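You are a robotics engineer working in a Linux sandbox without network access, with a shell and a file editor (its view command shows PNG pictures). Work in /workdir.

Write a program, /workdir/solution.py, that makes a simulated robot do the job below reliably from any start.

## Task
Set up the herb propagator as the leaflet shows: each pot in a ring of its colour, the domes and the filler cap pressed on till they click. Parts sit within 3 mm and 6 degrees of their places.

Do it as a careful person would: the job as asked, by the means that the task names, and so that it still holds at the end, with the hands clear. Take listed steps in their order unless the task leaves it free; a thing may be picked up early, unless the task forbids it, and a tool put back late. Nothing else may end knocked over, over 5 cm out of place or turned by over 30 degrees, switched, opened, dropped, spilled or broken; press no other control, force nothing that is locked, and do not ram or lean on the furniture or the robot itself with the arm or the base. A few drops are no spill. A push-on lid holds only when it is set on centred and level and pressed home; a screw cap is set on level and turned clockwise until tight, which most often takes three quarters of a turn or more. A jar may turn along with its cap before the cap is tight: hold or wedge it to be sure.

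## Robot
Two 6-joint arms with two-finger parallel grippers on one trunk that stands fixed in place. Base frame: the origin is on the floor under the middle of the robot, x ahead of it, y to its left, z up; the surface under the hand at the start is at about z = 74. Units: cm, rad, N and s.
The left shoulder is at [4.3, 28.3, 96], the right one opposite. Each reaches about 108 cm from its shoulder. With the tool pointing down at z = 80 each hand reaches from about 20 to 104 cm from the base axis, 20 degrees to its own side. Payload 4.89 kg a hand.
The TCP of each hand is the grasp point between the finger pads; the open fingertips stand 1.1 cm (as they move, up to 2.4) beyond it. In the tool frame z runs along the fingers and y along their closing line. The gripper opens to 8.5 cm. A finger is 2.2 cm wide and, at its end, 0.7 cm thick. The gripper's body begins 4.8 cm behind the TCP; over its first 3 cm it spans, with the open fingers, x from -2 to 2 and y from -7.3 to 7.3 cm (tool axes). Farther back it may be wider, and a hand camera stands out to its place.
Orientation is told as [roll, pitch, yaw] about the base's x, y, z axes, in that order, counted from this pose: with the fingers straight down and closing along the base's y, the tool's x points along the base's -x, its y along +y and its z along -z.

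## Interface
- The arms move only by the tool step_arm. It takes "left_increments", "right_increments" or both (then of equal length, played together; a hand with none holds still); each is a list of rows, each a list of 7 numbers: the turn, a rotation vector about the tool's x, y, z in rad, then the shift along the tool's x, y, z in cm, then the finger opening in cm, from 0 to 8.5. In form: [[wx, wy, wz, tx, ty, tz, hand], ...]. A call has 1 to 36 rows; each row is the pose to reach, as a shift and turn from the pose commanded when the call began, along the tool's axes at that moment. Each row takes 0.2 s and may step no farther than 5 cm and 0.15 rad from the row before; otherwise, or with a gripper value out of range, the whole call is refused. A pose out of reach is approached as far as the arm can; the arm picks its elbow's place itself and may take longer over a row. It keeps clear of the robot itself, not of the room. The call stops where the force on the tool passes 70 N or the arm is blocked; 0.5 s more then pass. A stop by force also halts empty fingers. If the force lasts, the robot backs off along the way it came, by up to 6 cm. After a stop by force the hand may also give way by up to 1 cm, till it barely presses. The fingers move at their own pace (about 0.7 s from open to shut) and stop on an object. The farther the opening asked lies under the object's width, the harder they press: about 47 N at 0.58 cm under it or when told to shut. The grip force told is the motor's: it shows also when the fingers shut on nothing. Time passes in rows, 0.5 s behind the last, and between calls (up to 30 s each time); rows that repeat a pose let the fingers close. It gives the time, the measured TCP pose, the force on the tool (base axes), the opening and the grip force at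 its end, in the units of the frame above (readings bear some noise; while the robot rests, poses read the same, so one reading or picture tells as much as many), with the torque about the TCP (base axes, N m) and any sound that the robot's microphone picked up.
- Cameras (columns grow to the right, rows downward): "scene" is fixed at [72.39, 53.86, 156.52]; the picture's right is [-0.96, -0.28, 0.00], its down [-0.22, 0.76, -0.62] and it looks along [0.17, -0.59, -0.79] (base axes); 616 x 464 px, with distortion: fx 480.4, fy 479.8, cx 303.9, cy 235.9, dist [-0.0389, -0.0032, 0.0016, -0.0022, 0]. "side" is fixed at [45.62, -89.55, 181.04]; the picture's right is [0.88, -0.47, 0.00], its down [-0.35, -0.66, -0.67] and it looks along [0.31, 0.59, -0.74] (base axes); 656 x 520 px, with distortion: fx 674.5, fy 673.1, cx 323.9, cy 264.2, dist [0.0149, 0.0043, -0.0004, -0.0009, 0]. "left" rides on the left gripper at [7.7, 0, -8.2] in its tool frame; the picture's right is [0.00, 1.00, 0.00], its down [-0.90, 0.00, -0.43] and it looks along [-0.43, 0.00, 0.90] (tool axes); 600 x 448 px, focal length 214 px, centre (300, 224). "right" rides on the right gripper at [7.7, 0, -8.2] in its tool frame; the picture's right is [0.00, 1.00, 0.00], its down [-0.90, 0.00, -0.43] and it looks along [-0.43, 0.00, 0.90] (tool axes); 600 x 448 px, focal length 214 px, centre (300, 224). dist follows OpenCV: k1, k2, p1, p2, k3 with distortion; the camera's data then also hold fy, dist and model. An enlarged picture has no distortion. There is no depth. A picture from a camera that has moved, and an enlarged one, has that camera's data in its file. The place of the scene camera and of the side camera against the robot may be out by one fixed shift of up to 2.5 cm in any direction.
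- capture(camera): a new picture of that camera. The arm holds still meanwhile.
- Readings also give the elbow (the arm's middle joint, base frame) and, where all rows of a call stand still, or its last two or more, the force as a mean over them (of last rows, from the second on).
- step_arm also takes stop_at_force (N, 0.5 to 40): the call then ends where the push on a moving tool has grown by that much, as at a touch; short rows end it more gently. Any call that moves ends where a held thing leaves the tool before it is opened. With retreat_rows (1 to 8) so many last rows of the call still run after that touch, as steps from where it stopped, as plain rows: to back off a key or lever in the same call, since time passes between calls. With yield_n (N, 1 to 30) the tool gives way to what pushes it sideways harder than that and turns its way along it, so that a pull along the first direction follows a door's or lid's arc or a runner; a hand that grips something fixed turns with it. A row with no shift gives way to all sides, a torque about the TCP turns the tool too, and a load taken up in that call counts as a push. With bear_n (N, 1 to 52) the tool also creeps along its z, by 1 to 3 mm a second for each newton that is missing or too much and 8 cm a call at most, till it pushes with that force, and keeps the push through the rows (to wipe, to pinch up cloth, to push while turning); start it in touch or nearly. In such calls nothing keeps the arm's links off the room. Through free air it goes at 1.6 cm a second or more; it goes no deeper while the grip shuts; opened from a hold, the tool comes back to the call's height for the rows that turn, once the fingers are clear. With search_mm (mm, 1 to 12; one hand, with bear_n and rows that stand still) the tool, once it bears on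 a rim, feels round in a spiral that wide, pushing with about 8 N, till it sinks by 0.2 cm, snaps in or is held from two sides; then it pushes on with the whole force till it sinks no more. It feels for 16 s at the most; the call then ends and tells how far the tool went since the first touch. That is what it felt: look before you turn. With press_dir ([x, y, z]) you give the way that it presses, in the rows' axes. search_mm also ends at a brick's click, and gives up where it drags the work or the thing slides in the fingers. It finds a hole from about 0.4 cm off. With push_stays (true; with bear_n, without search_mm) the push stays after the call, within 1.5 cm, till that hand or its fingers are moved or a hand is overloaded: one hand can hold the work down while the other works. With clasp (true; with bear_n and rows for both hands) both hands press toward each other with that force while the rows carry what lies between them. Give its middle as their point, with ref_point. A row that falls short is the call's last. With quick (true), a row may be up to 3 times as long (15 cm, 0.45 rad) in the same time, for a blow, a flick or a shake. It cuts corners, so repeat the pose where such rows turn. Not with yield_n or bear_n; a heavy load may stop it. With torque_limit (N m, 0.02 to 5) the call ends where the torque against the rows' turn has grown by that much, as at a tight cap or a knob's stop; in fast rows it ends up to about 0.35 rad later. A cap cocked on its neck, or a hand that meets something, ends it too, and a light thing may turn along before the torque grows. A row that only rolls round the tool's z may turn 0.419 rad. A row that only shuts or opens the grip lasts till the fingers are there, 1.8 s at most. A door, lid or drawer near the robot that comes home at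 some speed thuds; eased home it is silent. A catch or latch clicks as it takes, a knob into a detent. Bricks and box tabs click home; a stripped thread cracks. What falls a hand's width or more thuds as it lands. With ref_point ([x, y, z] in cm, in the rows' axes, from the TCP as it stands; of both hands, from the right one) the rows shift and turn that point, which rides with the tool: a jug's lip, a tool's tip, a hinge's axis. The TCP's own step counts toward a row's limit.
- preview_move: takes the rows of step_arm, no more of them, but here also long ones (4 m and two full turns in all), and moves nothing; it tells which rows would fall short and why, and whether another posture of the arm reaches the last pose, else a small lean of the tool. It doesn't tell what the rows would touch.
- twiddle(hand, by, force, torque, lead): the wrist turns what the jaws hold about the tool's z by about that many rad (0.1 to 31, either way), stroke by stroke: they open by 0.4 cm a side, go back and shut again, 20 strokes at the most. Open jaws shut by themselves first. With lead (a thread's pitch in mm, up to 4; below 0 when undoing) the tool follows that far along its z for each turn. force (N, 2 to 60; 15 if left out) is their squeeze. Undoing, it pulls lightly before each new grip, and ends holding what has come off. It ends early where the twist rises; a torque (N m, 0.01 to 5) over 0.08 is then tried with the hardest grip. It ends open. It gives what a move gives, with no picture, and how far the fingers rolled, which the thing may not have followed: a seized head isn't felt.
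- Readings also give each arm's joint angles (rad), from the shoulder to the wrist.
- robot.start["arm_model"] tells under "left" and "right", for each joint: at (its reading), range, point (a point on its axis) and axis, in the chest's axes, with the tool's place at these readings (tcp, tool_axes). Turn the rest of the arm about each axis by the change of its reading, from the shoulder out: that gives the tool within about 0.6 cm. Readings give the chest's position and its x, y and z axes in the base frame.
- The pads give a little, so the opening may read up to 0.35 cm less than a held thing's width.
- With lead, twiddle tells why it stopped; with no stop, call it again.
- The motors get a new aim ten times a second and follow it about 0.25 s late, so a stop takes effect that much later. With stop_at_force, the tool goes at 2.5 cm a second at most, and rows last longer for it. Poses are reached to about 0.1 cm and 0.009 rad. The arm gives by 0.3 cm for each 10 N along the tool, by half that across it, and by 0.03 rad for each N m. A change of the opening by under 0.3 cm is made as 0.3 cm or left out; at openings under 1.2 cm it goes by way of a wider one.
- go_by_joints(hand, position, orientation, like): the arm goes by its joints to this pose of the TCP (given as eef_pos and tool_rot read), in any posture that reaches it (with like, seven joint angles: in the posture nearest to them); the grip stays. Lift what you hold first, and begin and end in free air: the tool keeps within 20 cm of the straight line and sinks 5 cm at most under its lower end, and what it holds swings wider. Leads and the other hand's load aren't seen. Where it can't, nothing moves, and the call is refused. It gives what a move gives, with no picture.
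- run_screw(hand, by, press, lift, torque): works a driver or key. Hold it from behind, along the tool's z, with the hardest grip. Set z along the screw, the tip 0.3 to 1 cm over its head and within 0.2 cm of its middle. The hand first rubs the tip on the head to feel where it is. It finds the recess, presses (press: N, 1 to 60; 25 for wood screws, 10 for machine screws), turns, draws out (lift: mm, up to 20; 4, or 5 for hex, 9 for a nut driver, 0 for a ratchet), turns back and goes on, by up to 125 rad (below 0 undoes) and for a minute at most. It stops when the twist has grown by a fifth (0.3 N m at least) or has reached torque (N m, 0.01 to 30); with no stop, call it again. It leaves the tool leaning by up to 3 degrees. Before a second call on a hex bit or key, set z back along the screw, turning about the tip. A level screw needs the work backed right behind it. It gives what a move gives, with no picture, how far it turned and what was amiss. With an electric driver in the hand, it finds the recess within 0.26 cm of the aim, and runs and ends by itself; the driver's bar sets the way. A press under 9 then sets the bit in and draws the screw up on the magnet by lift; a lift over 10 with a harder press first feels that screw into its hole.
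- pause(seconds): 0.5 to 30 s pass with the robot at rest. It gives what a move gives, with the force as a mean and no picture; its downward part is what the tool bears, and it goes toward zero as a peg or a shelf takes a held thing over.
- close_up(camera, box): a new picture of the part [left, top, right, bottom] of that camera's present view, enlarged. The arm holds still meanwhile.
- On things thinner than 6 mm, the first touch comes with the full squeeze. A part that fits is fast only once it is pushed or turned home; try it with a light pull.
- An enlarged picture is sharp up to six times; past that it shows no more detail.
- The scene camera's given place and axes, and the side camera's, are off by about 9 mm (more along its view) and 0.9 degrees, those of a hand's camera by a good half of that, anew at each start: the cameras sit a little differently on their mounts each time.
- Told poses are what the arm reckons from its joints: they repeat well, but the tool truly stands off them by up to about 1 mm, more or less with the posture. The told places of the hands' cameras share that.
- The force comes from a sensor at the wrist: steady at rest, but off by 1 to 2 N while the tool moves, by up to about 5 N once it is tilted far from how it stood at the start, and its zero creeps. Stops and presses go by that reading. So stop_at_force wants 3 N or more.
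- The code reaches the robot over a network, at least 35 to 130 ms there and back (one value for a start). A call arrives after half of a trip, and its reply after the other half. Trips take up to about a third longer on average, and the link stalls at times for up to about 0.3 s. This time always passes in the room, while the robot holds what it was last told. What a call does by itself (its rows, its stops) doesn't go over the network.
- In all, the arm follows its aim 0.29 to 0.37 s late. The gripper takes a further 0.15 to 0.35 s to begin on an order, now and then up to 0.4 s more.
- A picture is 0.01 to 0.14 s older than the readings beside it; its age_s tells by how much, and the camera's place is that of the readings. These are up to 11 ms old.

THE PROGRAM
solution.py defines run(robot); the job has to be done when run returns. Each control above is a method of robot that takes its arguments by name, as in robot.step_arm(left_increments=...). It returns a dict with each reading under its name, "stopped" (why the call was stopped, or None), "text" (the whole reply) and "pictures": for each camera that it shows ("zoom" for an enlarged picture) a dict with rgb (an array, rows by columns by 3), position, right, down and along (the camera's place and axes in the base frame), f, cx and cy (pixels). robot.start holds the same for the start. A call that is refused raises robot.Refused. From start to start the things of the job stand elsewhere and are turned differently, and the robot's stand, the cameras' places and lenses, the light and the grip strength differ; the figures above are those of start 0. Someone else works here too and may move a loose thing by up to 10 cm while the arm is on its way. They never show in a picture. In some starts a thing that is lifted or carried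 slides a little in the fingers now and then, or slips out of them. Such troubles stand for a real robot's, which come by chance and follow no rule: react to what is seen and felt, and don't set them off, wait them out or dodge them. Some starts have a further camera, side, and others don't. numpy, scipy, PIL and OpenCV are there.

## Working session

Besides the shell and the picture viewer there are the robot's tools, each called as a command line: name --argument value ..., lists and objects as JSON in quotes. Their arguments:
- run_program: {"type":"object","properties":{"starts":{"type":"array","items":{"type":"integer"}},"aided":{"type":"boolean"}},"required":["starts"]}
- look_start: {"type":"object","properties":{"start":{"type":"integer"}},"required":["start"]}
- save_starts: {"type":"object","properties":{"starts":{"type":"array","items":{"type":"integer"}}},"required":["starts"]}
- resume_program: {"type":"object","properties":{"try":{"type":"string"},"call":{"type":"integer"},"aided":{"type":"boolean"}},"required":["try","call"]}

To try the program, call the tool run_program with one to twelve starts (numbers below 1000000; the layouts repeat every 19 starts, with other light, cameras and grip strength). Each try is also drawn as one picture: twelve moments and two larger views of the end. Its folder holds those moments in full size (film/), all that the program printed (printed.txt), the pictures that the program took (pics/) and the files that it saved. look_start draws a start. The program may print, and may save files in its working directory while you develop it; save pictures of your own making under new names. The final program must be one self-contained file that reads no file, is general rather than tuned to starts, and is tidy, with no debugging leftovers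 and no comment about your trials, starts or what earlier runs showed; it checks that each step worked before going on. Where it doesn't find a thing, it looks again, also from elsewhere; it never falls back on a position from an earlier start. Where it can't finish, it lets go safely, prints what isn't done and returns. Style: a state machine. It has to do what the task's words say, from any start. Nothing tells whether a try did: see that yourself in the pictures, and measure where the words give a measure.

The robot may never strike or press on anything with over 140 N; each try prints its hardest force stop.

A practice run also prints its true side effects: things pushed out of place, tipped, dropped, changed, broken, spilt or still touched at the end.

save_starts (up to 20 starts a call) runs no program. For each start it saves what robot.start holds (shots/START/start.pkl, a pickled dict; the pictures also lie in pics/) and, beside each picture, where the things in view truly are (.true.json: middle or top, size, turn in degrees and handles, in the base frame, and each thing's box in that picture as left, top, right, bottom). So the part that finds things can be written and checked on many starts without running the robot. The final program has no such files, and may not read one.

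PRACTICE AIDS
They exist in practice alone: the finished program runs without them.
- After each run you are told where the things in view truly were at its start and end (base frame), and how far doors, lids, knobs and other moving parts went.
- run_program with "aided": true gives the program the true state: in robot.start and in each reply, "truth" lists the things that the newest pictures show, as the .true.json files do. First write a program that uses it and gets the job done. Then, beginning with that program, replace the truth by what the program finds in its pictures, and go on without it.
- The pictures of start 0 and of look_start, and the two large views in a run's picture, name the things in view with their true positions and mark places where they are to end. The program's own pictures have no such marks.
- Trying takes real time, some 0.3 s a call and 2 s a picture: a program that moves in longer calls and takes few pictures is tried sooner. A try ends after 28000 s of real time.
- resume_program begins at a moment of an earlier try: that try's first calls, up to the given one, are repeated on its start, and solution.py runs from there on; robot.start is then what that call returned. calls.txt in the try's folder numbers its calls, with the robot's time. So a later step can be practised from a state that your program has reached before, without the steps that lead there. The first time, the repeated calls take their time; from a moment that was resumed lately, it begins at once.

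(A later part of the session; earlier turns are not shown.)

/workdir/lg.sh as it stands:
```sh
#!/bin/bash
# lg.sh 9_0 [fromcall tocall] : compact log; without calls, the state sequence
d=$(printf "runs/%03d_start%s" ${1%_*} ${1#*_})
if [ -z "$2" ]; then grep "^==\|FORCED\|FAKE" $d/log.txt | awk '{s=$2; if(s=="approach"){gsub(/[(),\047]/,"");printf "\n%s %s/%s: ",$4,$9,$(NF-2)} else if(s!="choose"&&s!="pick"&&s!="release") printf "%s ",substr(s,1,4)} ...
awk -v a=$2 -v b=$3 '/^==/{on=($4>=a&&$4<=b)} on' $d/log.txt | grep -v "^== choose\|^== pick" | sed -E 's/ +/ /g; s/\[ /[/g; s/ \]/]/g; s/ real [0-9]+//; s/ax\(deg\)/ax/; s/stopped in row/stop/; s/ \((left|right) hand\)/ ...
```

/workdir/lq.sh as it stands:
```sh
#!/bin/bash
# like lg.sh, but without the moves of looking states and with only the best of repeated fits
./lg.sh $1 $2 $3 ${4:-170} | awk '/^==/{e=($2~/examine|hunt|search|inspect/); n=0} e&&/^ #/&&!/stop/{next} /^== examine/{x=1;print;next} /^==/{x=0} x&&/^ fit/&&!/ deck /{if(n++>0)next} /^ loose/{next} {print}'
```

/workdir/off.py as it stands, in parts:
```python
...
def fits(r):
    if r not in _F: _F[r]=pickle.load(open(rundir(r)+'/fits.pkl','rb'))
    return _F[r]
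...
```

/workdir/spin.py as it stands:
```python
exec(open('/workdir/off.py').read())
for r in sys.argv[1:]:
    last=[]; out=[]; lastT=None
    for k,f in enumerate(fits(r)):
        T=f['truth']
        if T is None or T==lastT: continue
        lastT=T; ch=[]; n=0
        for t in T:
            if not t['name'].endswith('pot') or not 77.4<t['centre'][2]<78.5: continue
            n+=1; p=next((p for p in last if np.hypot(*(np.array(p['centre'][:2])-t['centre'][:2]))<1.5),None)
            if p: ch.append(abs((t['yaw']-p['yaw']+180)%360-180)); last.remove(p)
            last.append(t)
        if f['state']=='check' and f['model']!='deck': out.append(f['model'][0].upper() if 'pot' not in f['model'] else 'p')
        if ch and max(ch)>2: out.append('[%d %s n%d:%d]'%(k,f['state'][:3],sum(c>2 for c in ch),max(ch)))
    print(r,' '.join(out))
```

```bash
cd /workdir && python spin.py 28_46 28_47 28_48 28_49 28_50 28_51 28_52 28_53; ./lg.sh 28_50 299 326 170 | grep -v "s0.00" | head -50
```

```text
28_46 
28_47 
28_48 
28_49 
28_50 [212 che n4:137] [219 ins n4:31] [226 sea n5:177] [227 exa n2:9] [322 ins n1:8] [393 hun n3:3]
28_51 [170 hun n1:35]
28_52 
28_53 
== approach call 299 t 534 ('dome', 'on the pot in the back purple ring', 0)
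 grip left cost 1.72 pick [0 0.2 -2.97] put [0 0.2 3.13] [71.07 6.98 74.] lean 0 
 #300 543s r 9rows [54.13 -47.98 105.] [0 0 -2.96] F [-0.3, 0.5, -1.0] gap 8.51 0.1 
 #301 546s l 14rows [70.57 6.91 84.19] [0 0.19 -2.96] F [0.0, 0.8, 0.8] gap 6.14 0.1 
 fit206 dome p133 s0.81 [71.05 6.97 74.] d [-0.02 0 0] ax [0 0] [44 0 0]/[48 0 0] ERR [-0.05 -0.03 0.] tilt 0 
== grasp call 303 t 546 ('dome', 'on the pot in the back purple ring', 0)
 #304 551s l 19rows [70.64 6.88 77.] [0. 0.21 -2.97] F [0.0, 0.0, 0.8] gap 6.14 0.1 
 fit207 dome p134 s0.61 [71.04 7. 73.97] d [-0.01 0.02 -0.04] ax [0 0] [34 0 0]/[48 12 0] ERR [-0.06 0 -0.03] tilt 0 
 #306 553s l 1rows [70.64 6.89 77.01] [0. 0.21 -2.97] F [0.0, 0.3, 0.5] gap 4.74 14.8 
== carry call 306 t 553 ('dome', 'on the pot in the back purple ring', 1)
 #307 555s l 5rows [70.65 6.9 86.49] [0. 0.21 -2.97] F [0.7, 0.8, 0.2] gap 4.74 14.6 
 #308 557s l 8rows [88.31 2.03 85.07] [0. 0.21 3.13] F [0.3, -0.3, 0.8] gap 4.86 20.2 
== align call 308 t 557 ('dome', 'on the pot in the back purple ring', 1)
 fit208 deck p135 s0.92 [85.06 6.83 77.75] d [-0.05 0.04 -0.03] ax [0. 0.] yaw -90.28 ERR [-0.04 -0.07 0.] tilt 0 yaw -90.0 
 fit209 dome p136 s0.89 [88.74 1.98 82.1] d [0.02 -0.02 0.04] ax [0.6 -0.1] [48 10 0]/[48 10 0] ERR [-0.04 -0.02 0] tilt 0 
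== insert call 310 t 557 ('dome', 'on the pot in the back purple ring', 1)
 #311 559s l 7rows [88.17 2.14 83.35] [0.01 0.21 3.13] F [0.0, 0.6, 0.5] gap 4.86 20.5 
 #312 561s l 1rows [88.17 2.14 83.35] [0.01 0.21 3.13] F [-0.3, 0.5, 0.8] gap 6.21 0.1 
 #313 562s l 4rows [88.13 2.14 89.51] [0.01 0.21 3.13] F [-0.5, -0.1, -0.4] gap 6.21 0.1 
== check call 313 t 562 ('dome', 'on the pot in the back purple ring', 1)
 fit210 deck p137 s0.96 [85.05 6.83 77.75] d [-0.01 0. -0.03] ax [0. 0.] yaw -90.29 ERR [-0.05 -0.07 0.] tilt 0 yaw -90.0 
 fit211 dome p138 s0.87 [88.71 2.06 79.65] d [0.07 0. 0.1] ax [0. 0.] [47 0 0]/[48 0 0] ERR [0.01 -0.04 -0.05] tilt 0 
== press call 315 t 562 ('dome', 'on the pot in the back purple ring', 1)
 #316 564s l 2rows [88.89 2.07 89.] [0. 0.3 3.14] F [-0.1, 0.3, 0.2] gap 0.0 34.4 
 #317 565s l 1rows [88.9 2.07 89.01] [0. 0.3 3.14] F [-0.1, 0.4, 0.2] gap 0.0 34.2 
 #318 568s l 10rows [88.81 2.02 87.08] [0. 0.31 -3.14] F [-0.1, 0.0, 1.2] gap 0.0 34.4 ['heard: snap', 'stop 10: touch
 #319 570s l 6rows [88.78 1.98 90.19] [0. 0.3 3.14] F [0.6, 0.3, 0.4] gap 0.0 34.7 
== check_others call 319 t 570 ('dome', 'on the pot in the back purple ring', 2)
 fit212 deck p139 s0.92 [85.2 7.06 77.77] d [0.15 0.23 -0.01] ax [0. 0.] yaw -90.92 ERR [-0.1 -0.14 0.02] tilt 0 yaw -91.0 
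 fit213 filler cap p139 s0.25 [81.44 -4.66 76.99] d [0.01 -0.02 0] ax [0. 0.] [2 0 0 0]/[2 0 0 0] ERR [-0.06 -0.16 -0.01] tilt 0 
 fit214 orange pot p139 s0.30 [89.02 17.88 75.14] d [0.03 0.53 0.29] ax [0.1 0.1] [0 11 3 4 11]/[0 23 12 23 25] ERR [0.03 0.29 -0.16] tilt 9 
 fit215 orange pot p139 s0.65 [81.82 17.41 74.99] d [0.05 -0.09 0.15] ax [0 0.] [0 10 7 23 16]/[0 21 14 23 25] ERR [0.02 -0.29 0.09] tilt 2 
 fit216 yellow pot p139 s0.77 [88.84 9.61 75.15] d [-0.08 -0.15 0.3] ax [0. 0] [0 7 0 21 27]/[0 26 0 21 27] ERR [-0.06 -0.4 0.35] tilt 1 
== inspect call 320 t 570 ('dome', 'on the pot in the back purple ring', 2)
 #321 572s l 5rows [84.54 6.98 92.57] [0 0. -2.95] F [-0.1, 0.1, 0.7] gap 8.51 0.0 
 #323 574s l 7rows [74.75 5. 91.03] [0.01 0.75 -2.94] F [0.0, 2.1, 0.5] gap 8.51 0.1 
 fit219 deck p140 s0.94 [85.52 7.41 77.79] d [0.32 0.35 0.01] ax [0. 0.] yaw -90.50 ERR [0.22 -0.09 0.04] tilt 0 yaw -90.0 
 fit220 filler cap p141 s0.89 [81.81 -4.38 77.01] d [-0.02 -0.07 -0.01] ax [0. 0.] [80 0 0 0]/[84 0 0 0] ERR [0.11 -0.08 0.01] tilt 0 
 fit221 orange pot p141 s0.61 [89.17 17.97 74.62] d [-0.07 0.24 -0.25] ax [0.1 0.1] [0 15 3 30 39]/[0 29 13 44 52] ERR [0.27 0.08 -0.48] tilt 1 
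 fit222 orange pot p141 s0.60 [82.09 17.9 74.96] d [0.09 0.06 0.09] ax [0 0.] [0 15 3 44 27]/[0 44 12 44 52] ERR [0.39 0.1 -0.54] tilt 15 
 fit223 yellow pot p141 s0.48 [89.14 10.17 74.98] d [-0.08 0.04 0.11] ax [0. 0.] [0 19 6 16 37]/[0 70 7 36 60] ERR [0.34 -0.13 -0.02] tilt 3 
 fit224 purple pot p141 s0.61 [81.93 2.73 75.09] d [0 0.12 0.21] ax [0. 0.1] [0 20 0 43 26]/[0 53 0 43 53] ERR [0.23 0.13 0.19] tilt 3 
 fit225 dome p141 s0.65 [89.09 2.58 79.56] d [-0.06 -0.06 -0.14] ax [0. 0.] [68 9 0]/[96 36 0] ERR [0.19 -0.12 -0.04] tilt 0 
== search call 324 t 574 None
 #325 577s l 6rows [75.6 26.8 95.33] [0. 0.4 -2.69] F [-0.1, 0.7, 0.7] gap 8.51 0.1 
 #327 579s l 9rows [53.96 47.94 105.05] [0. 0 -2.2] F [0.5, 0.0, 0.9] gap 8.51 0.0 
 #328 582s r 8rows [75.35 -32.94 95.27] [0. 0.4 -2.71] F [-1.0, 1.1, 0.2] gap 8.51 0.0 
 #330 584s r 8rows [53.98 -48.06 104.99] [0 0. -3.] F [-0.9, 0.2, -0.7] gap 8.51 0.1 
 #331 587s l 11rows [91.7 31.3 95.04] [-0.01 0.4 -2.61] F [-0.7, 0.9, 0.3] gap 8.51 0.2 
 #333 590s l 11rows [54.08 47.96 104.98] [0. 0. -2.2] F [0.8, -0.4, 0.8] gap 8.51 0.0 
```

```bash
cd /workdir && ./lq.sh 28_50 556 572 190 | head -40; python - <<'E'
exec(open('/workdir/off.py').read())
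F=fits('28_50')
k=[i for i,f in enumerate(F) if f['state']=='hand_over'][-1]
for t in F[k]['truth']: print(t['name'],t['centre'],t['tilt'],end='; ')
E
```

```text
== approach call 556 t 976 ('dome', 'on the pot in the front purple ring', 0)
 grip right cost 2.55 pick [0 0.95 -1.4] put [-3.12 -1.54 1.1] [68.83 -18.31 78.25] lean 146 HANDOVER
 #557 990s r 17rows [69.18 -20.06 84.08] [0. 0.95 -1.39] F [-0.2, 0.1, 1.0] gap 6.24 0.1 
 fit319 dome p242 s0.92 [68.85 -18.32 78.48] d [0.02 0 0.23] ax [5.5 -32.3] [0 0 72]/[0 0 72] ERR [-15.72 -24.77 -6.19] tilt 1 
== grasp call 559 t 990 ('dome', 'on the pot in the front purple ring', 0)
 #560 995s r 17rows [69.2 -20.16 78.06] [0.01 0.94 -1.39] F [-1.1, -0.8, 0.5] gap 6.24 0.0 
 fit320 dome p243 s0.92 [68.86 -18.33 78.44] d [0.01 -0.02 -0.04] ax [5.5 -32.5] [0 0 72]/[0 0 72] ERR [-15.7 -24.8 -6.22] tilt 1 
 #562 996s r 1rows [69.2 -20.17 78.07] [0 0.94 -1.4] F [-1.6, -0.3, 0.7] gap 4.74 10.2 
== hand_over call 562 t 996 ('dome', 'on the pot in the front purple ring', 1)
 #563 998s r 5rows [69.18 -20.14 87.05] [0 0.94 -1.4] F [-1.8, -0.2, -0.4] gap 4.74 9.9 
 #564 1004s r 25rows [71.97 -2.08 92.71] [-0.2 -0.77 1.84] F [-1.1, -0.7, -0.1] gap 4.74 10.5 
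 fit321 dome p244 s0.92 [72.25 -1.86 90.72] d [-0.03 0.25 -0.06] ax [-11.1 41.1] [0 0 71]/[0 0 71] ERR [-13.02 -5.24 9.63] tilt 1 
 #566 1008s l 21rows [72.24 5.38 97.54] [-0.79 -0.06 -0.07] F [0.3, -0.6, 0.6] gap 6.11 0.0 
 #567 1013s l 17rows [72.04 0.22 92.87] [-0.8 -0.07 -0.07] F [0.6, 0.2, 0.6] gap 6.11 0.1 
 #568 1015s l 1rows [72.03 0.23 92.88] [-0.79 -0.07 -0.07] F [0.8, 0.0, 0.7] gap 4.77 13.2 
 #569 1016s r 1rows [71.97 -2.09 92.71] [-0.2 -0.77 1.85] F [-0.6, -0.3, 0.0] gap 6.21 0.1 
 #570 1018s r 4rows [71.96 -7.04 97.72] [-0.2 -0.77 1.85] F [-1.1, 0.4, -0.4] gap 6.21 0.0 
 #571 1021s r 12rows [53.84 -47.93 105.04] [0. 0 1.28] F [-0.9, 1.0, -0.3] gap 6.21 0.0 
== carry call 571 t 1021 ('dome', 'on the pot in the front purple ring', 1)
 #572 1028s l 30rows [83.2 2.33 86.24] [-0.01 0.21 3.12] F [-0.9, 0.2, 2.5] gap 4.74 7.9 ['stops so far: 1, the hardest at 70 N', 'stop 30: the force on the tool passed its limit ']
== put_down call 572 t 1028 ('dome', 'on the pot in the front purple ring', 1)
 #573 1029s l 3rows [83.2 2.35 89.47] [-0.01 0.21 3.12] F [-0.9, 0.5, 0.0] gap 4.67 11.7 ['stops so far: 1, the hardest at 70 N']
 #574 1032s l 7rows [72.74 7.38 80.97] [0. 0.2 3.13] F [-0.7, 0.8, 0.8] gap 4.67 12.0 ['stops so far: 1, the hardest at 70 N']
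 #575 1034s l 11rows [72.68 7.29 76.72] [0. 0.2 3.12] F [-0.6, 0.1, 2.8] gap 4.67 11.2 ['stops so far: 1, the hardest at 70 N']
 #576 1036s l 1rows [72.66 7.3 76.6] [0. 0.2 3.12] F [-0.4, 0.7, 0.5] gap 6.14 0.2 ['stops so far: 1, the hardest at 70 N']
 #577 1038s l 5rows [72.66 7.32 84.3] [0. 0.2 3.12] F [-0.6, 0.7, 0.5] gap 6.14 0.0 ['stops so far: 1, the hardest at 70 N']
propagator trough [87.1, 7.3, 76.1] 0; gauge tube [82.7, 31.0, 78.2] 0; red-tipped float [75.7, 31.1, 79.3] 0; pot deck [87.1, 7.2, 78.8] 0; orange basil pot [90.7, 17.6, 77.5] 0; orange basil pot [83.7, 17.6, 77.5] 0; yellow parsley pot [90.7, 10.0, 77.5] 0; yellow parsley pot [110.4, -1.5, 76.2] 75; purple chive pot [83.5, 2.4, 77.5] 0; purple chive pot [90.7, 2.4, 77.5] 0; clear dome [83.7, 17.6, 82.0] 0; clear dome [84.8, 5.1, 82.7] 1; blue filler cap [83.4, -4.6, 78.2] 0; clear dome [90.7, 10.0, 82.0] 0; clear dome [90.7, 17.6, 82.0] 0; clear dome [90.7, 2.4, 82.0] 0; 
```

```bash
cd /workdir; ls; cat build.sh; wc -l src/*.py
```

```text
__pycache__
bak
build.sh
cal8.pkl
calL.npy
calR.npy
core.py
dims.py
dm.py
e1.py
e2.py
e3.py
ed.py
eng.py
exp.sh
fd.py
g1.py
g10.py
g2.py
g3.py
g4.py
g5.py
g6.py
g7.py
g8.py
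g9.py
h1.py
h2.py
h3.py
h4.py
h5.py
h6.py
h7.py
h8.py
lg.sh
lib0.py
lq.sh
mont.py
off.py
pics
pk.py
runs
sf.py
shots
solution.py
spin.py
src
start0
t0.py
t0.txt
t1.py
tr.py
v
#!/bin/sh
# build.sh [dev [drop probability]]
cd /workdir; cat src/a_vision.py src/b_arm.py src/c_job.py > solution.py
[ "$1" = dev ] && sed "s/DROPS/${2:-0}/; s/MOVES/${3:-0}/" src/dev.py >> solution.py
python -m py_compile solution.py; wc -l solution.py
  665 src/a_vision.py
  337 src/b_arm.py
  821 src/c_job.py
  110 src/dev.py
   16 src/exp_lib.py
 1949 total
```

```bash
cd /workdir; sed -n 1,420p src/c_job.py
```

```text
# ---------------------------------------------------------------- the job

HOVER, NEIGHBOUR_GAP = 2.0, 3.5
ARM_STIFFNESS = np.array([40.0, 40.0, 16.0])
PRESS_FORCES = (20, 31, 42, 53)
MOST_TRIES, MOST_FAILURES, MOST_SEARCHES, MOST_ROUNDS = 10, 3, 4, 220
GOOD_FIT, SURE_FIT, POOR_FIT = 0.5, 0.6, 0.35
UPRIGHT = (1.0, 1.0, 0.25, 0.003, 0.003, 0.001)
STANDING = (1.0, 1.0, 0.01, 0.003, 0.003, 0.001)
SEATED = (0.3, 0.3, 0.15, 0.01, 0.01, 0.001)
FALLEN = (1.0, 1.0, 0.25, 0.05, 0.05, 0.05)
ANY_WAY = (1.0, 1.0, 1.0, 0.3, 0.3, 0.3)
SEARCH_SPOTS = ((82, 30), (98, 35), (80, 5), (78, 52), (102, 12), (102, 55), (66, 25))
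CALIBRATION_VIEWS = ((-2.8, 0.7), (-2.8, 0.0), (-1.6, 0.1, 0.35), (-0.3, -0.3), (1.4, 0.1, -0.35))
THREE_SIDES = ((-1.5, 0.2, 0.4), (-2.7, 0.0), (-2.7, 0.75))


@dataclass(eq=False)
class Part:
    """A part that is not in its place yet, and from how far it was last measured."""
    model: Model
    pose: Pose
    seen_from: float = 0.0

    @property
    def middle(self):
        return self.model.middle(self.pose)

    @property
    def solids(self):
        return self.model.placed(self.pose)

    @property
    def slack(self):
        return FALLEN if self.pose.lean > 0.1 or self.model is DECK else UPRIGHT


@dataclass(eq=False)
class Seat:
    """A place in the deck's frame; filled is where its part was seen once it was put there."""
    model: Model
    where: str
    pose: Pose
    under: "Seat" = None
    filled: Pose = None
    clicked: bool = False
    tries: int = 0

    @property
    def done(self):
        return self.filled is not None and (self.clicked or not self.model.clicks)

    @property
    def workable(self):
        return not self.done and self.tries < MOST_TRIES and (self.under is None or self.under.done)

    @property
    def target(self):
        """What goes on or into another part follows that one."""
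        if self.under and self.under.filled:
            return self.pose.shifted((self.under.filled.at - self.under.pose.at) * [1, 1, 0])
        return self.pose

    def takes(self, pose):
        """Whether a part at that pose sits in this place."""
        return (flat_distance(pose.at, self.target.at) < 0.35 and abs(pose.at[2] - self.pose.at[2]) < 0.5
                and pose.lean < 0.08)


def leaflet_steps():
    deck = Seat(DECK, "in the trough", place(0, 0, 0))
    pots = [Seat(POTS[colour], f"in the {'back' if y > 0 else 'front'} {colour} ring", place(x, y, -3.0), deck)
            for colour, x, y in RINGS]
    domes = [Seat(DOME, "on the pot " + pot.where, pot.pose.shifted(4.8 * UP), pot) for pot in pots]
    tube = Seat(TUBE, "in LEVEL", place(*LEVEL, -3.2), deck)
    return [[deck], [Seat(CAP, "in FILL", place(*FILL, -0.8), deck)],
            pots, domes, [tube], [Seat(FLOAT, "in the gauge tube", place(*LEVEL, -3.4), tube)]]


def locate(model, picture, height, screens=lambda pose: ()):
    """The best fit of the deck or the trough anywhere in a picture, or None."""
    fits = [fit(model, guess, [picture], (2, 2, 0.6, 0.01, 0.01, 0.1), 2.0, screens(guess))
            for guess in sightings(model, picture, height, 8)]
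    return next((found for found in best_first(fits) if found.score > GOOD_FIT), None)


class Job:
    """The state machine: each state is a method that returns the next one."""

    def __init__(self, robot):
        self.arms = [Arm(robot, "left"), Arm(robot, "right")]
        self.steps = leaflet_steps()
        self.seats = sum(self.steps, [])
        self.table = TABLE_ABOUT
        self.base = None
        self.loose, self.unread = [], []
        self.clues, self.dead_ends, self.lost_at, self.failures = [], [], [], []
        self.seat = self.part = self.grip = self.held = None
        self.rounds = self.searches = self.misses = 0
        self.inspected = False

    def run(self):
        state = self.find_deck
        while state:
            state = state()

    # ------------------------------------------------------------ what is where

    @property
    def deck_is_in(self):
        return self.seats[0].done

    @property
    def floor(self):
        return self.table + TRAY_HEIGHT

    @property
    def present_step(self):
        """The places that are next in the leaflet's order."""
        return next(filter(None, ([seat for seat in step if seat.workable] for step in self.steps)), [])

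    @property
    def wanted(self):
        """The kinds of part that the present step needs and that have yet to be found."""
        return [model for model in dict.fromkeys(seat.model for seat in self.present_step) if self.missing(model) > 0]

    def fitted(self, base, *without):
        """The solids of the parts that are in the deck, were that at base."""
        return [solid for seat in self.seats[1:] if seat.filled and seat not in without
                for solid in seat.model.placed(base @ seat.filled)]

    def built(self, *without):
        """The solids of the propagator as it stands."""
        if self.base is None:
            return []
        return TROUGH.placed(self.base) + DECK.placed(self.base) * self.deck_is_in + self.fitted(self.base, *without)

    def standing(self, *without):
        return [solid for part in self.loose if part not in without for solid in part.solids]

    def obstacles(self, *without):
        return self.built(*without) + self.standing(*without)

    def look_alikes(self):
        """The known solids whose colours a fallen part's could be taken for."""
        return TROUGH.placed(self.base) + self.fitted(self.base) + self.standing()

    def holes(self):
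        """The deck's coloured rings and its holes, through which the trough shows."""
        discs = [(2.9, x, y) for _, x, y in RINGS] + [(1.3, *FILL), (1.3, *LEVEL)]
        return [cylinder(radius, -0.1, 0, x, y).placed(self.base) for radius, x, y in discs if self.deck_is_in]

    def missing(self, model):
        """How many parts of a kind are neither in their places nor known to stand elsewhere."""
        return (sum(seat.model is model and not seat.filled for seat in self.seats)
                - sum(part.model is model for part in self.loose))

    def note_parts(self, picture):
        """Bring the standing parts up to date with a picture; True if any stands in a new place."""
        propagator = block(30, 16, -LEDGE_HEIGHT, 0.6).placed(self.base)
        screens, changed = self.built() + [propagator], False
        fallen = self.standing(*(part for part in self.loose if part.slack is UPRIGHT or part.model is DECK))
        for model in dict.fromkeys(seat.model for seat in self.seats[1:] if not seat.filled):
            look_alikes = fallen + ([] if model in (CAP, FLOAT) else screens)
            if model in POTS.values():
                look_alikes += [block(30, 16, -1, 0.5).placed(part.pose) for part in self.loose if part.model is DECK]
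            for guess in sightings(model, picture, self.table + 0.3, 30):
                mark = guess.point([[0, 0, model.marks.height]])
                mistaken = any(solid.crossed(picture.eye.at, mark, beyond=True)[0] for solid in look_alikes)
                if picture.shows(mark, screens)[0] and not mistaken:
                    changed |= self.note_part(model, guess, picture, screens)
        return changed

    def note_part(self, model, guess, picture, screens):
        """Take a sighting in, unless it is far off, flat or no better than an earlier one; True if it is news."""
        sight = picture.eye.at - guess.point(model.marks.height * UP)
        distance = np.linalg.norm(sight)

        def stale(pose):
            part = self.known(model, pose, 0.9)
            return part and part.seen_from < 1.3 * distance

        if distance > 55 or sight[2] < 0.45 * distance or stale(guess):
            return False
        found = fit(model, guess, [picture], STANDING, screens=screens)
        known = self.known(model, found.pose, 2.0)
        if found.score < (GOOD_FIT if known else SURE_FIT) or stale(found.pose):
            return False
        news = not self.known(model, found.pose, 0.6)
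        if known:
            known.pose, known.seen_from = found.pose, distance
        else:
            self.add_part(Part(model, found.pose, distance))
        return news

    def note_seated(self, model, pose):
        """Mark the place as filled in which a part sits, if it sits in one."""
        local = self.base.inverse() @ pose
        for seat in self.seats[1:]:
            if seat.model is model and not seat.filled and seat.under.filled and seat.takes(local):
                seat.filled, self.searches, self.dead_ends = local, 0, []
                return True
        return False

    def known(self, model, pose, within):
        near = (part for part in self.loose if flat_distance(part.pose.at, pose.at) < within)
        return next((part for part in near if part.model is model), None)

    def add_part(self, new):
        """A part that is seen takes the place of whatever was thought to stand there."""
        self.loose = [part for part in self.loose if (part.model is DECK) != (new.model is DECK) or
                      flat_distance(part.middle, new.middle) > 0.3 * (part.model.width + new.model.width)] + [new]

    def doubt(self, part):
        """Forget where a part is, till that place has been examined."""
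        self.loose = [other for other in self.loose if other is not part]
        self.clues.append((part.model, part.middle))

    def failed(self, part):
        """The tool's axes in the tries that failed where a part lies."""
        return [pose.axes for pose in self.failures if flat_distance(pose.at, part.middle) < 3]

    def rests(self, model, pose):
        """Whether a part can lie still at that pose: on the table or on something else."""
        surface = pose.point(model.surface(0.8))
        gaps = [surface[:, 2].min() - self.floor] + [solid.distance(surface).min() for solid in self.obstacles()]
        return pose.point(model.edges)[:, 2].min() > self.table - 0.7 and min(gaps) < 0.6

    def resting_pose(self, model, spot, pictures):
        """How pictures from several sides show a part to lie near a spot, or None; upright if that fits as well."""
        if model is DECK:
            guesses = [guess for height in (1, 4, 7) for guess in sightings(DECK, pictures[1], self.table + height, 3)]
        else:
            guesses = any_way_up(model, spot, pictures, self.look_alikes(), self.table)[:60]
        screens = self.obstacles(*(seat.under for seat in self.seats if seat.model is model))
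        rough = best_first(fit(model, guess, pictures, ANY_WAY, 1.5, screens) for guess in guesses)
        fits = best_first(fit(model, found.pose, pictures, ANY_WAY, 1.0, screens) for found in rough[:8])
        found = next((found for found in fits if found.score > 0.55 and self.rests(model, found.pose)), None)
        if found and found.pose.lean < 0.7 and model is not DECK:
            foot = found.pose.point(model.height * UP) - model.height * UP
            upright = fit(model, Pose(foot), pictures, UPRIGHT, screens=screens)
            found = upright if upright.score > found.score - 0.08 else found
        return found and found.pose

    def measure(self, model, guess, slack, screens):
        """Fit a part to a close-up; None if it isn't there."""
        found = fit(model, guess, [self.arm.look(guess.point(model.points))], slack, screens=screens)
        return found.pose if found.score > (POOR_FIT if guess.lean > 0.5 else GOOD_FIT) else None

    def measure_base(self, picture, in_front=()):
        """Bring the propagator's place up to date; False if the picture doesn't show it."""
        model, height = DECK if self.deck_is_in else TROUGH, self.table + LEDGE_HEIGHT

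        def screens(base):
            return [solid for solid in (*in_front, *self.standing(), *self.fitted(base)) if solid.top > height + 0.7]

        found = fit(model, place(*self.base.at[:2], height, self.base.yaw), [picture],
                    (1, 1, 0.1, 0.004, 0.004, 0.05), 0.8, screens(self.base))
        if found.score < GOOD_FIT:
            found = locate(model, picture, height, screens)
        if found:
            self.base = found.pose
        return bool(found)

    def measure_held(self):
        """Bring the part's pose in the fingers up to date; False if the picture doesn't show it."""
        model, tool = self.seat.model, self.arm.pose
        picture = self.arm.look((tool @ self.held).point(model.points))
        slack = (0.4, 0.1, 0.4, 0.01, 0.03, 0.01) if model is not DECK else (0.5, 0.3, 0.5, 0.1, 0.1, 0.1)
        found = fit(model, picture.tool @ self.held, [picture], slack, frame=tool.axes)
        if found.score < SURE_FIT:
            pads = place(0, 0, fingertip(model.width) - 0.7)
            guesses = [pads @ Pose(slide * self.held.axis, turn([0, swing, 0])) @ pads.inverse() @ self.held
                       for swing in (-0.4, -0.2, 0, 0.2, 0.4) for slide in (0, -0.7)]
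            fits = [fit(model, picture.tool @ guess, [picture], slack, 1.0, frame=tool.axes) for guess in guesses]
            found = best_first([found, *fits])[0]
        if found.score > GOOD_FIT:
            self.held = picture.tool.inverse() @ found.pose
        return found.score > GOOD_FIT

    def unseated(self, pictures, least_seen=0):
        """The filled places whose topmost part the pictures don't show sitting there."""
        places = []
        for seat in self.seats[1:]:
            if seat.filled and not any(other.under is seat and other.filled for other in self.seats):
                screens = self.built(seat, seat.under)
                found = fit(seat.model, self.base @ seat.filled, pictures, UPRIGHT, screens=screens)
                sits = found.score > POOR_FIT and seat.takes(self.base.inverse() @ found.pose)
                if found.seen.sum() >= least_seen and not sits:
                    places.append(seat)
        return places

    def free_spots(self):
        """Places on the table in front of the propagator and behind it, the clearest first."""
        spots = self.base.point([[x, y, -LEDGE_HEIGHT] for y in (-14, 14) for x in (0, 9, -9)])
        room = np.min([solid.distance(spots + 3 * UP) for solid in self.obstacles()], axis=0)
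        return spots[np.argsort(-np.minimum(room, 6), kind="stable")]

    def blocked(self, seat, part):
        """Whether another loose part lies on a place in the deck."""
        spot = self.base.point(seat.pose.at)
        return any(flat_distance(other.middle, spot) < 4.5 for other in self.loose if other is not part)

    # ------------------------------------------------------------ getting about

    @property
    def ready_arms(self):
        """The arms whose cameras are calibrated, the one at work first."""
        return [arm for arm in (self.arm, self.other(self.arm)) if arm.camera.calibrated]

    def other(self, arm):
        return self.arms[arm is self.arms[0]]

    def take_arm(self, arm):
        """Send the other arm to its rest if it is in the way."""
        self.arm = self.other(arm)
        if np.linalg.norm(self.arm.pose.at - self.arm.rest_pose().at) > 2:
            self.travel(self.arm.rest_pose())
        self.arm = arm

    def take_arm_for(self, spot):
        self.take_arm(min(self.ready_arms, key=lambda arm: flat_distance(spot, arm.base) - 8 * (arm is self.arm)))

    def travel(self, goal, opening=None):
        """Go up, across above everything near the way, and down."""
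        arm, start = self.arm, self.arm.pose
        points = hand_points(arm.gap // 1, arm.gap // 1)
        if self.held:
            points = np.vstack([points, self.held.point(self.seat.model.points)])
        way = np.linspace(start.at, goal.at, 30)
        span = 18 if self.held and self.seat.model is DECK else 10
        near = [solid for solid in self.obstacles() if flat_distance(way, solid.pose.at).min() < span + solid.half[0]]
        height = max([solid.top for solid in near] + [self.table + 7]) + HOVER
        up, over = (pose.shifted(max(height - pose.point(points)[:, 2].min(), 0) * UP) for pose in (start, goal))
        if up.at[2] > start.at[2] + 0.3 and not arm.move(up, step=2.5):
            return False
        return arm.move(*([over] if over.at[2] > goal.at[2] + 0.3 else []), goal, opening=opening)

    def view(self, target, distance=30.0, turned=-2.7, pitch=0.4, roll=0.0, enlarge=None):
        self.travel(self.arm.vantage(target, distance, turned, pitch, roll), FULLY_OPEN)
        return self.arm.look(enlarge)

    def search_views(self, arms):
        for x, y in SEARCH_SPOTS:
            for arm in arms:
                self.take_arm(arm)
                yield self.view(np.array([x, y * arm.sign, self.table]), 32.0)

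    def hunting_views(self):
        """Views from where a part was lost, then from all over the table."""
        for spot in self.lost_at:
            self.take_arm_for(spot)
            yield self.view(spot)
        yield from self.search_views(self.ready_arms)

    def calibrate(self, deck):
        """Fit the hand camera's place together with the deck's; False if the pictures disagree."""
        camera = self.arm.camera
        pictures = [self.view(deck.at, 25.0, *angles) for angles in CALIBRATION_VIEWS]
        found = fit(DECK, deck, pictures, (2, 2, 0.1, 0.01, 0.01, 0.1), 2.0, camera=camera)
        camera.calibrated = found.score > 0.85
        if not camera.calibrated:
            camera.mount = CAMERA_MOUNT
            return False
        camera.gain = np.mean([white_gain(picture, found.pose) for picture in pictures], axis=0)
        if self.deck_is_in:
            self.base = found.pose
        else:
            self.loose, self.table = [Part(DECK, found.pose)], found.pose.at[2] - DECK_THICKNESS - TRAY_HEIGHT
        self.unread += pictures
        return True

    def hover_over(self, model, pose, tool):
        """The tool's pose lifted till the fingertips are clear above the part."""
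        top = max(pose.point(model.points)[:, 2].max(), self.table + 6)
        return tool.shifted((top + HOVER - tool.point(hand_points(model.width, model.width))[:, 2].min()) * UP)

    def let_go(self):
        arm, model = self.arm, self.seat.model
        self.part, self.held = Part(model, arm.pose @ self.held), None
        arm.grip(model.width + FINGER_PLAY)
        arm.rise(self.hover_over(model, self.part.pose, arm.pose).at[2] - arm.pose.at[2])

    def take_hold(self, pose):
        """Shut the fingers on the part at that pose; its pose in them, or None if they missed it."""
        arm, model = self.arm, self.seat.model
        arm.grip(model.width - model.squeeze)
        if not arm.holds(model):
            arm.grip(model.width + FINGER_PLAY)
            return None
        held = arm.pose.inverse() @ pose
        return held.shifted([0, -held.point([model.grip_x, 0, model.band[0]])[1], 0])

    def seat_tool(self):
        """Where the tool has to be for the held part to be home."""
        return self.base @ self.seat.target @ self.grip.spin @ self.held.inverse()

    # ------------------------------------------------------------ planning

    def part_site(self, part, *without):
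        lowest = part.pose.point(part.model.edges)[:, 2].min()
        floor = np.clip(lowest - 0.25, self.table - 0.1, self.floor) if part.pose.lean > 0.5 else self.floor
        return Site(part.pose, self.obstacles(*without), floor, self.failed(part))

    def seat_site(self, seat, part):
        goal = (self.base @ seat.target).shifted(0.6 * UP * (seat.model in POTS.values()))
        return Site(goal, [] if seat.model is DECK else self.obstacles(part, seat.under), self.floor)

    def plan(self, part, seat):
        """The best way to bring a part to a place, by one hand or else by both; None if there is none."""
        arms, start, goal = self.ready_arms, self.part_site(part), self.seat_site(seat, part)
        grips = [grip for arm in arms if (grip := plan_grip(arm, part.model, start, goal))]
        if part.pose.lean > 0.5 and len(arms) == 2 and not any(grip.cost < 3 for grip in grips):
            point = np.array([self.base.at[0] - 15, 0, self.table + 19])
            ways = [plan_hand_over(*pair, part.model, start, goal, point) for pair in (arms, arms[::-1])]
            grips += filter(None, ways)
        grips.sort(key=lambda grip: grip.cost + 0.15 * (grip.arm is not self.arm) + bool(grip.next_grip))
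```

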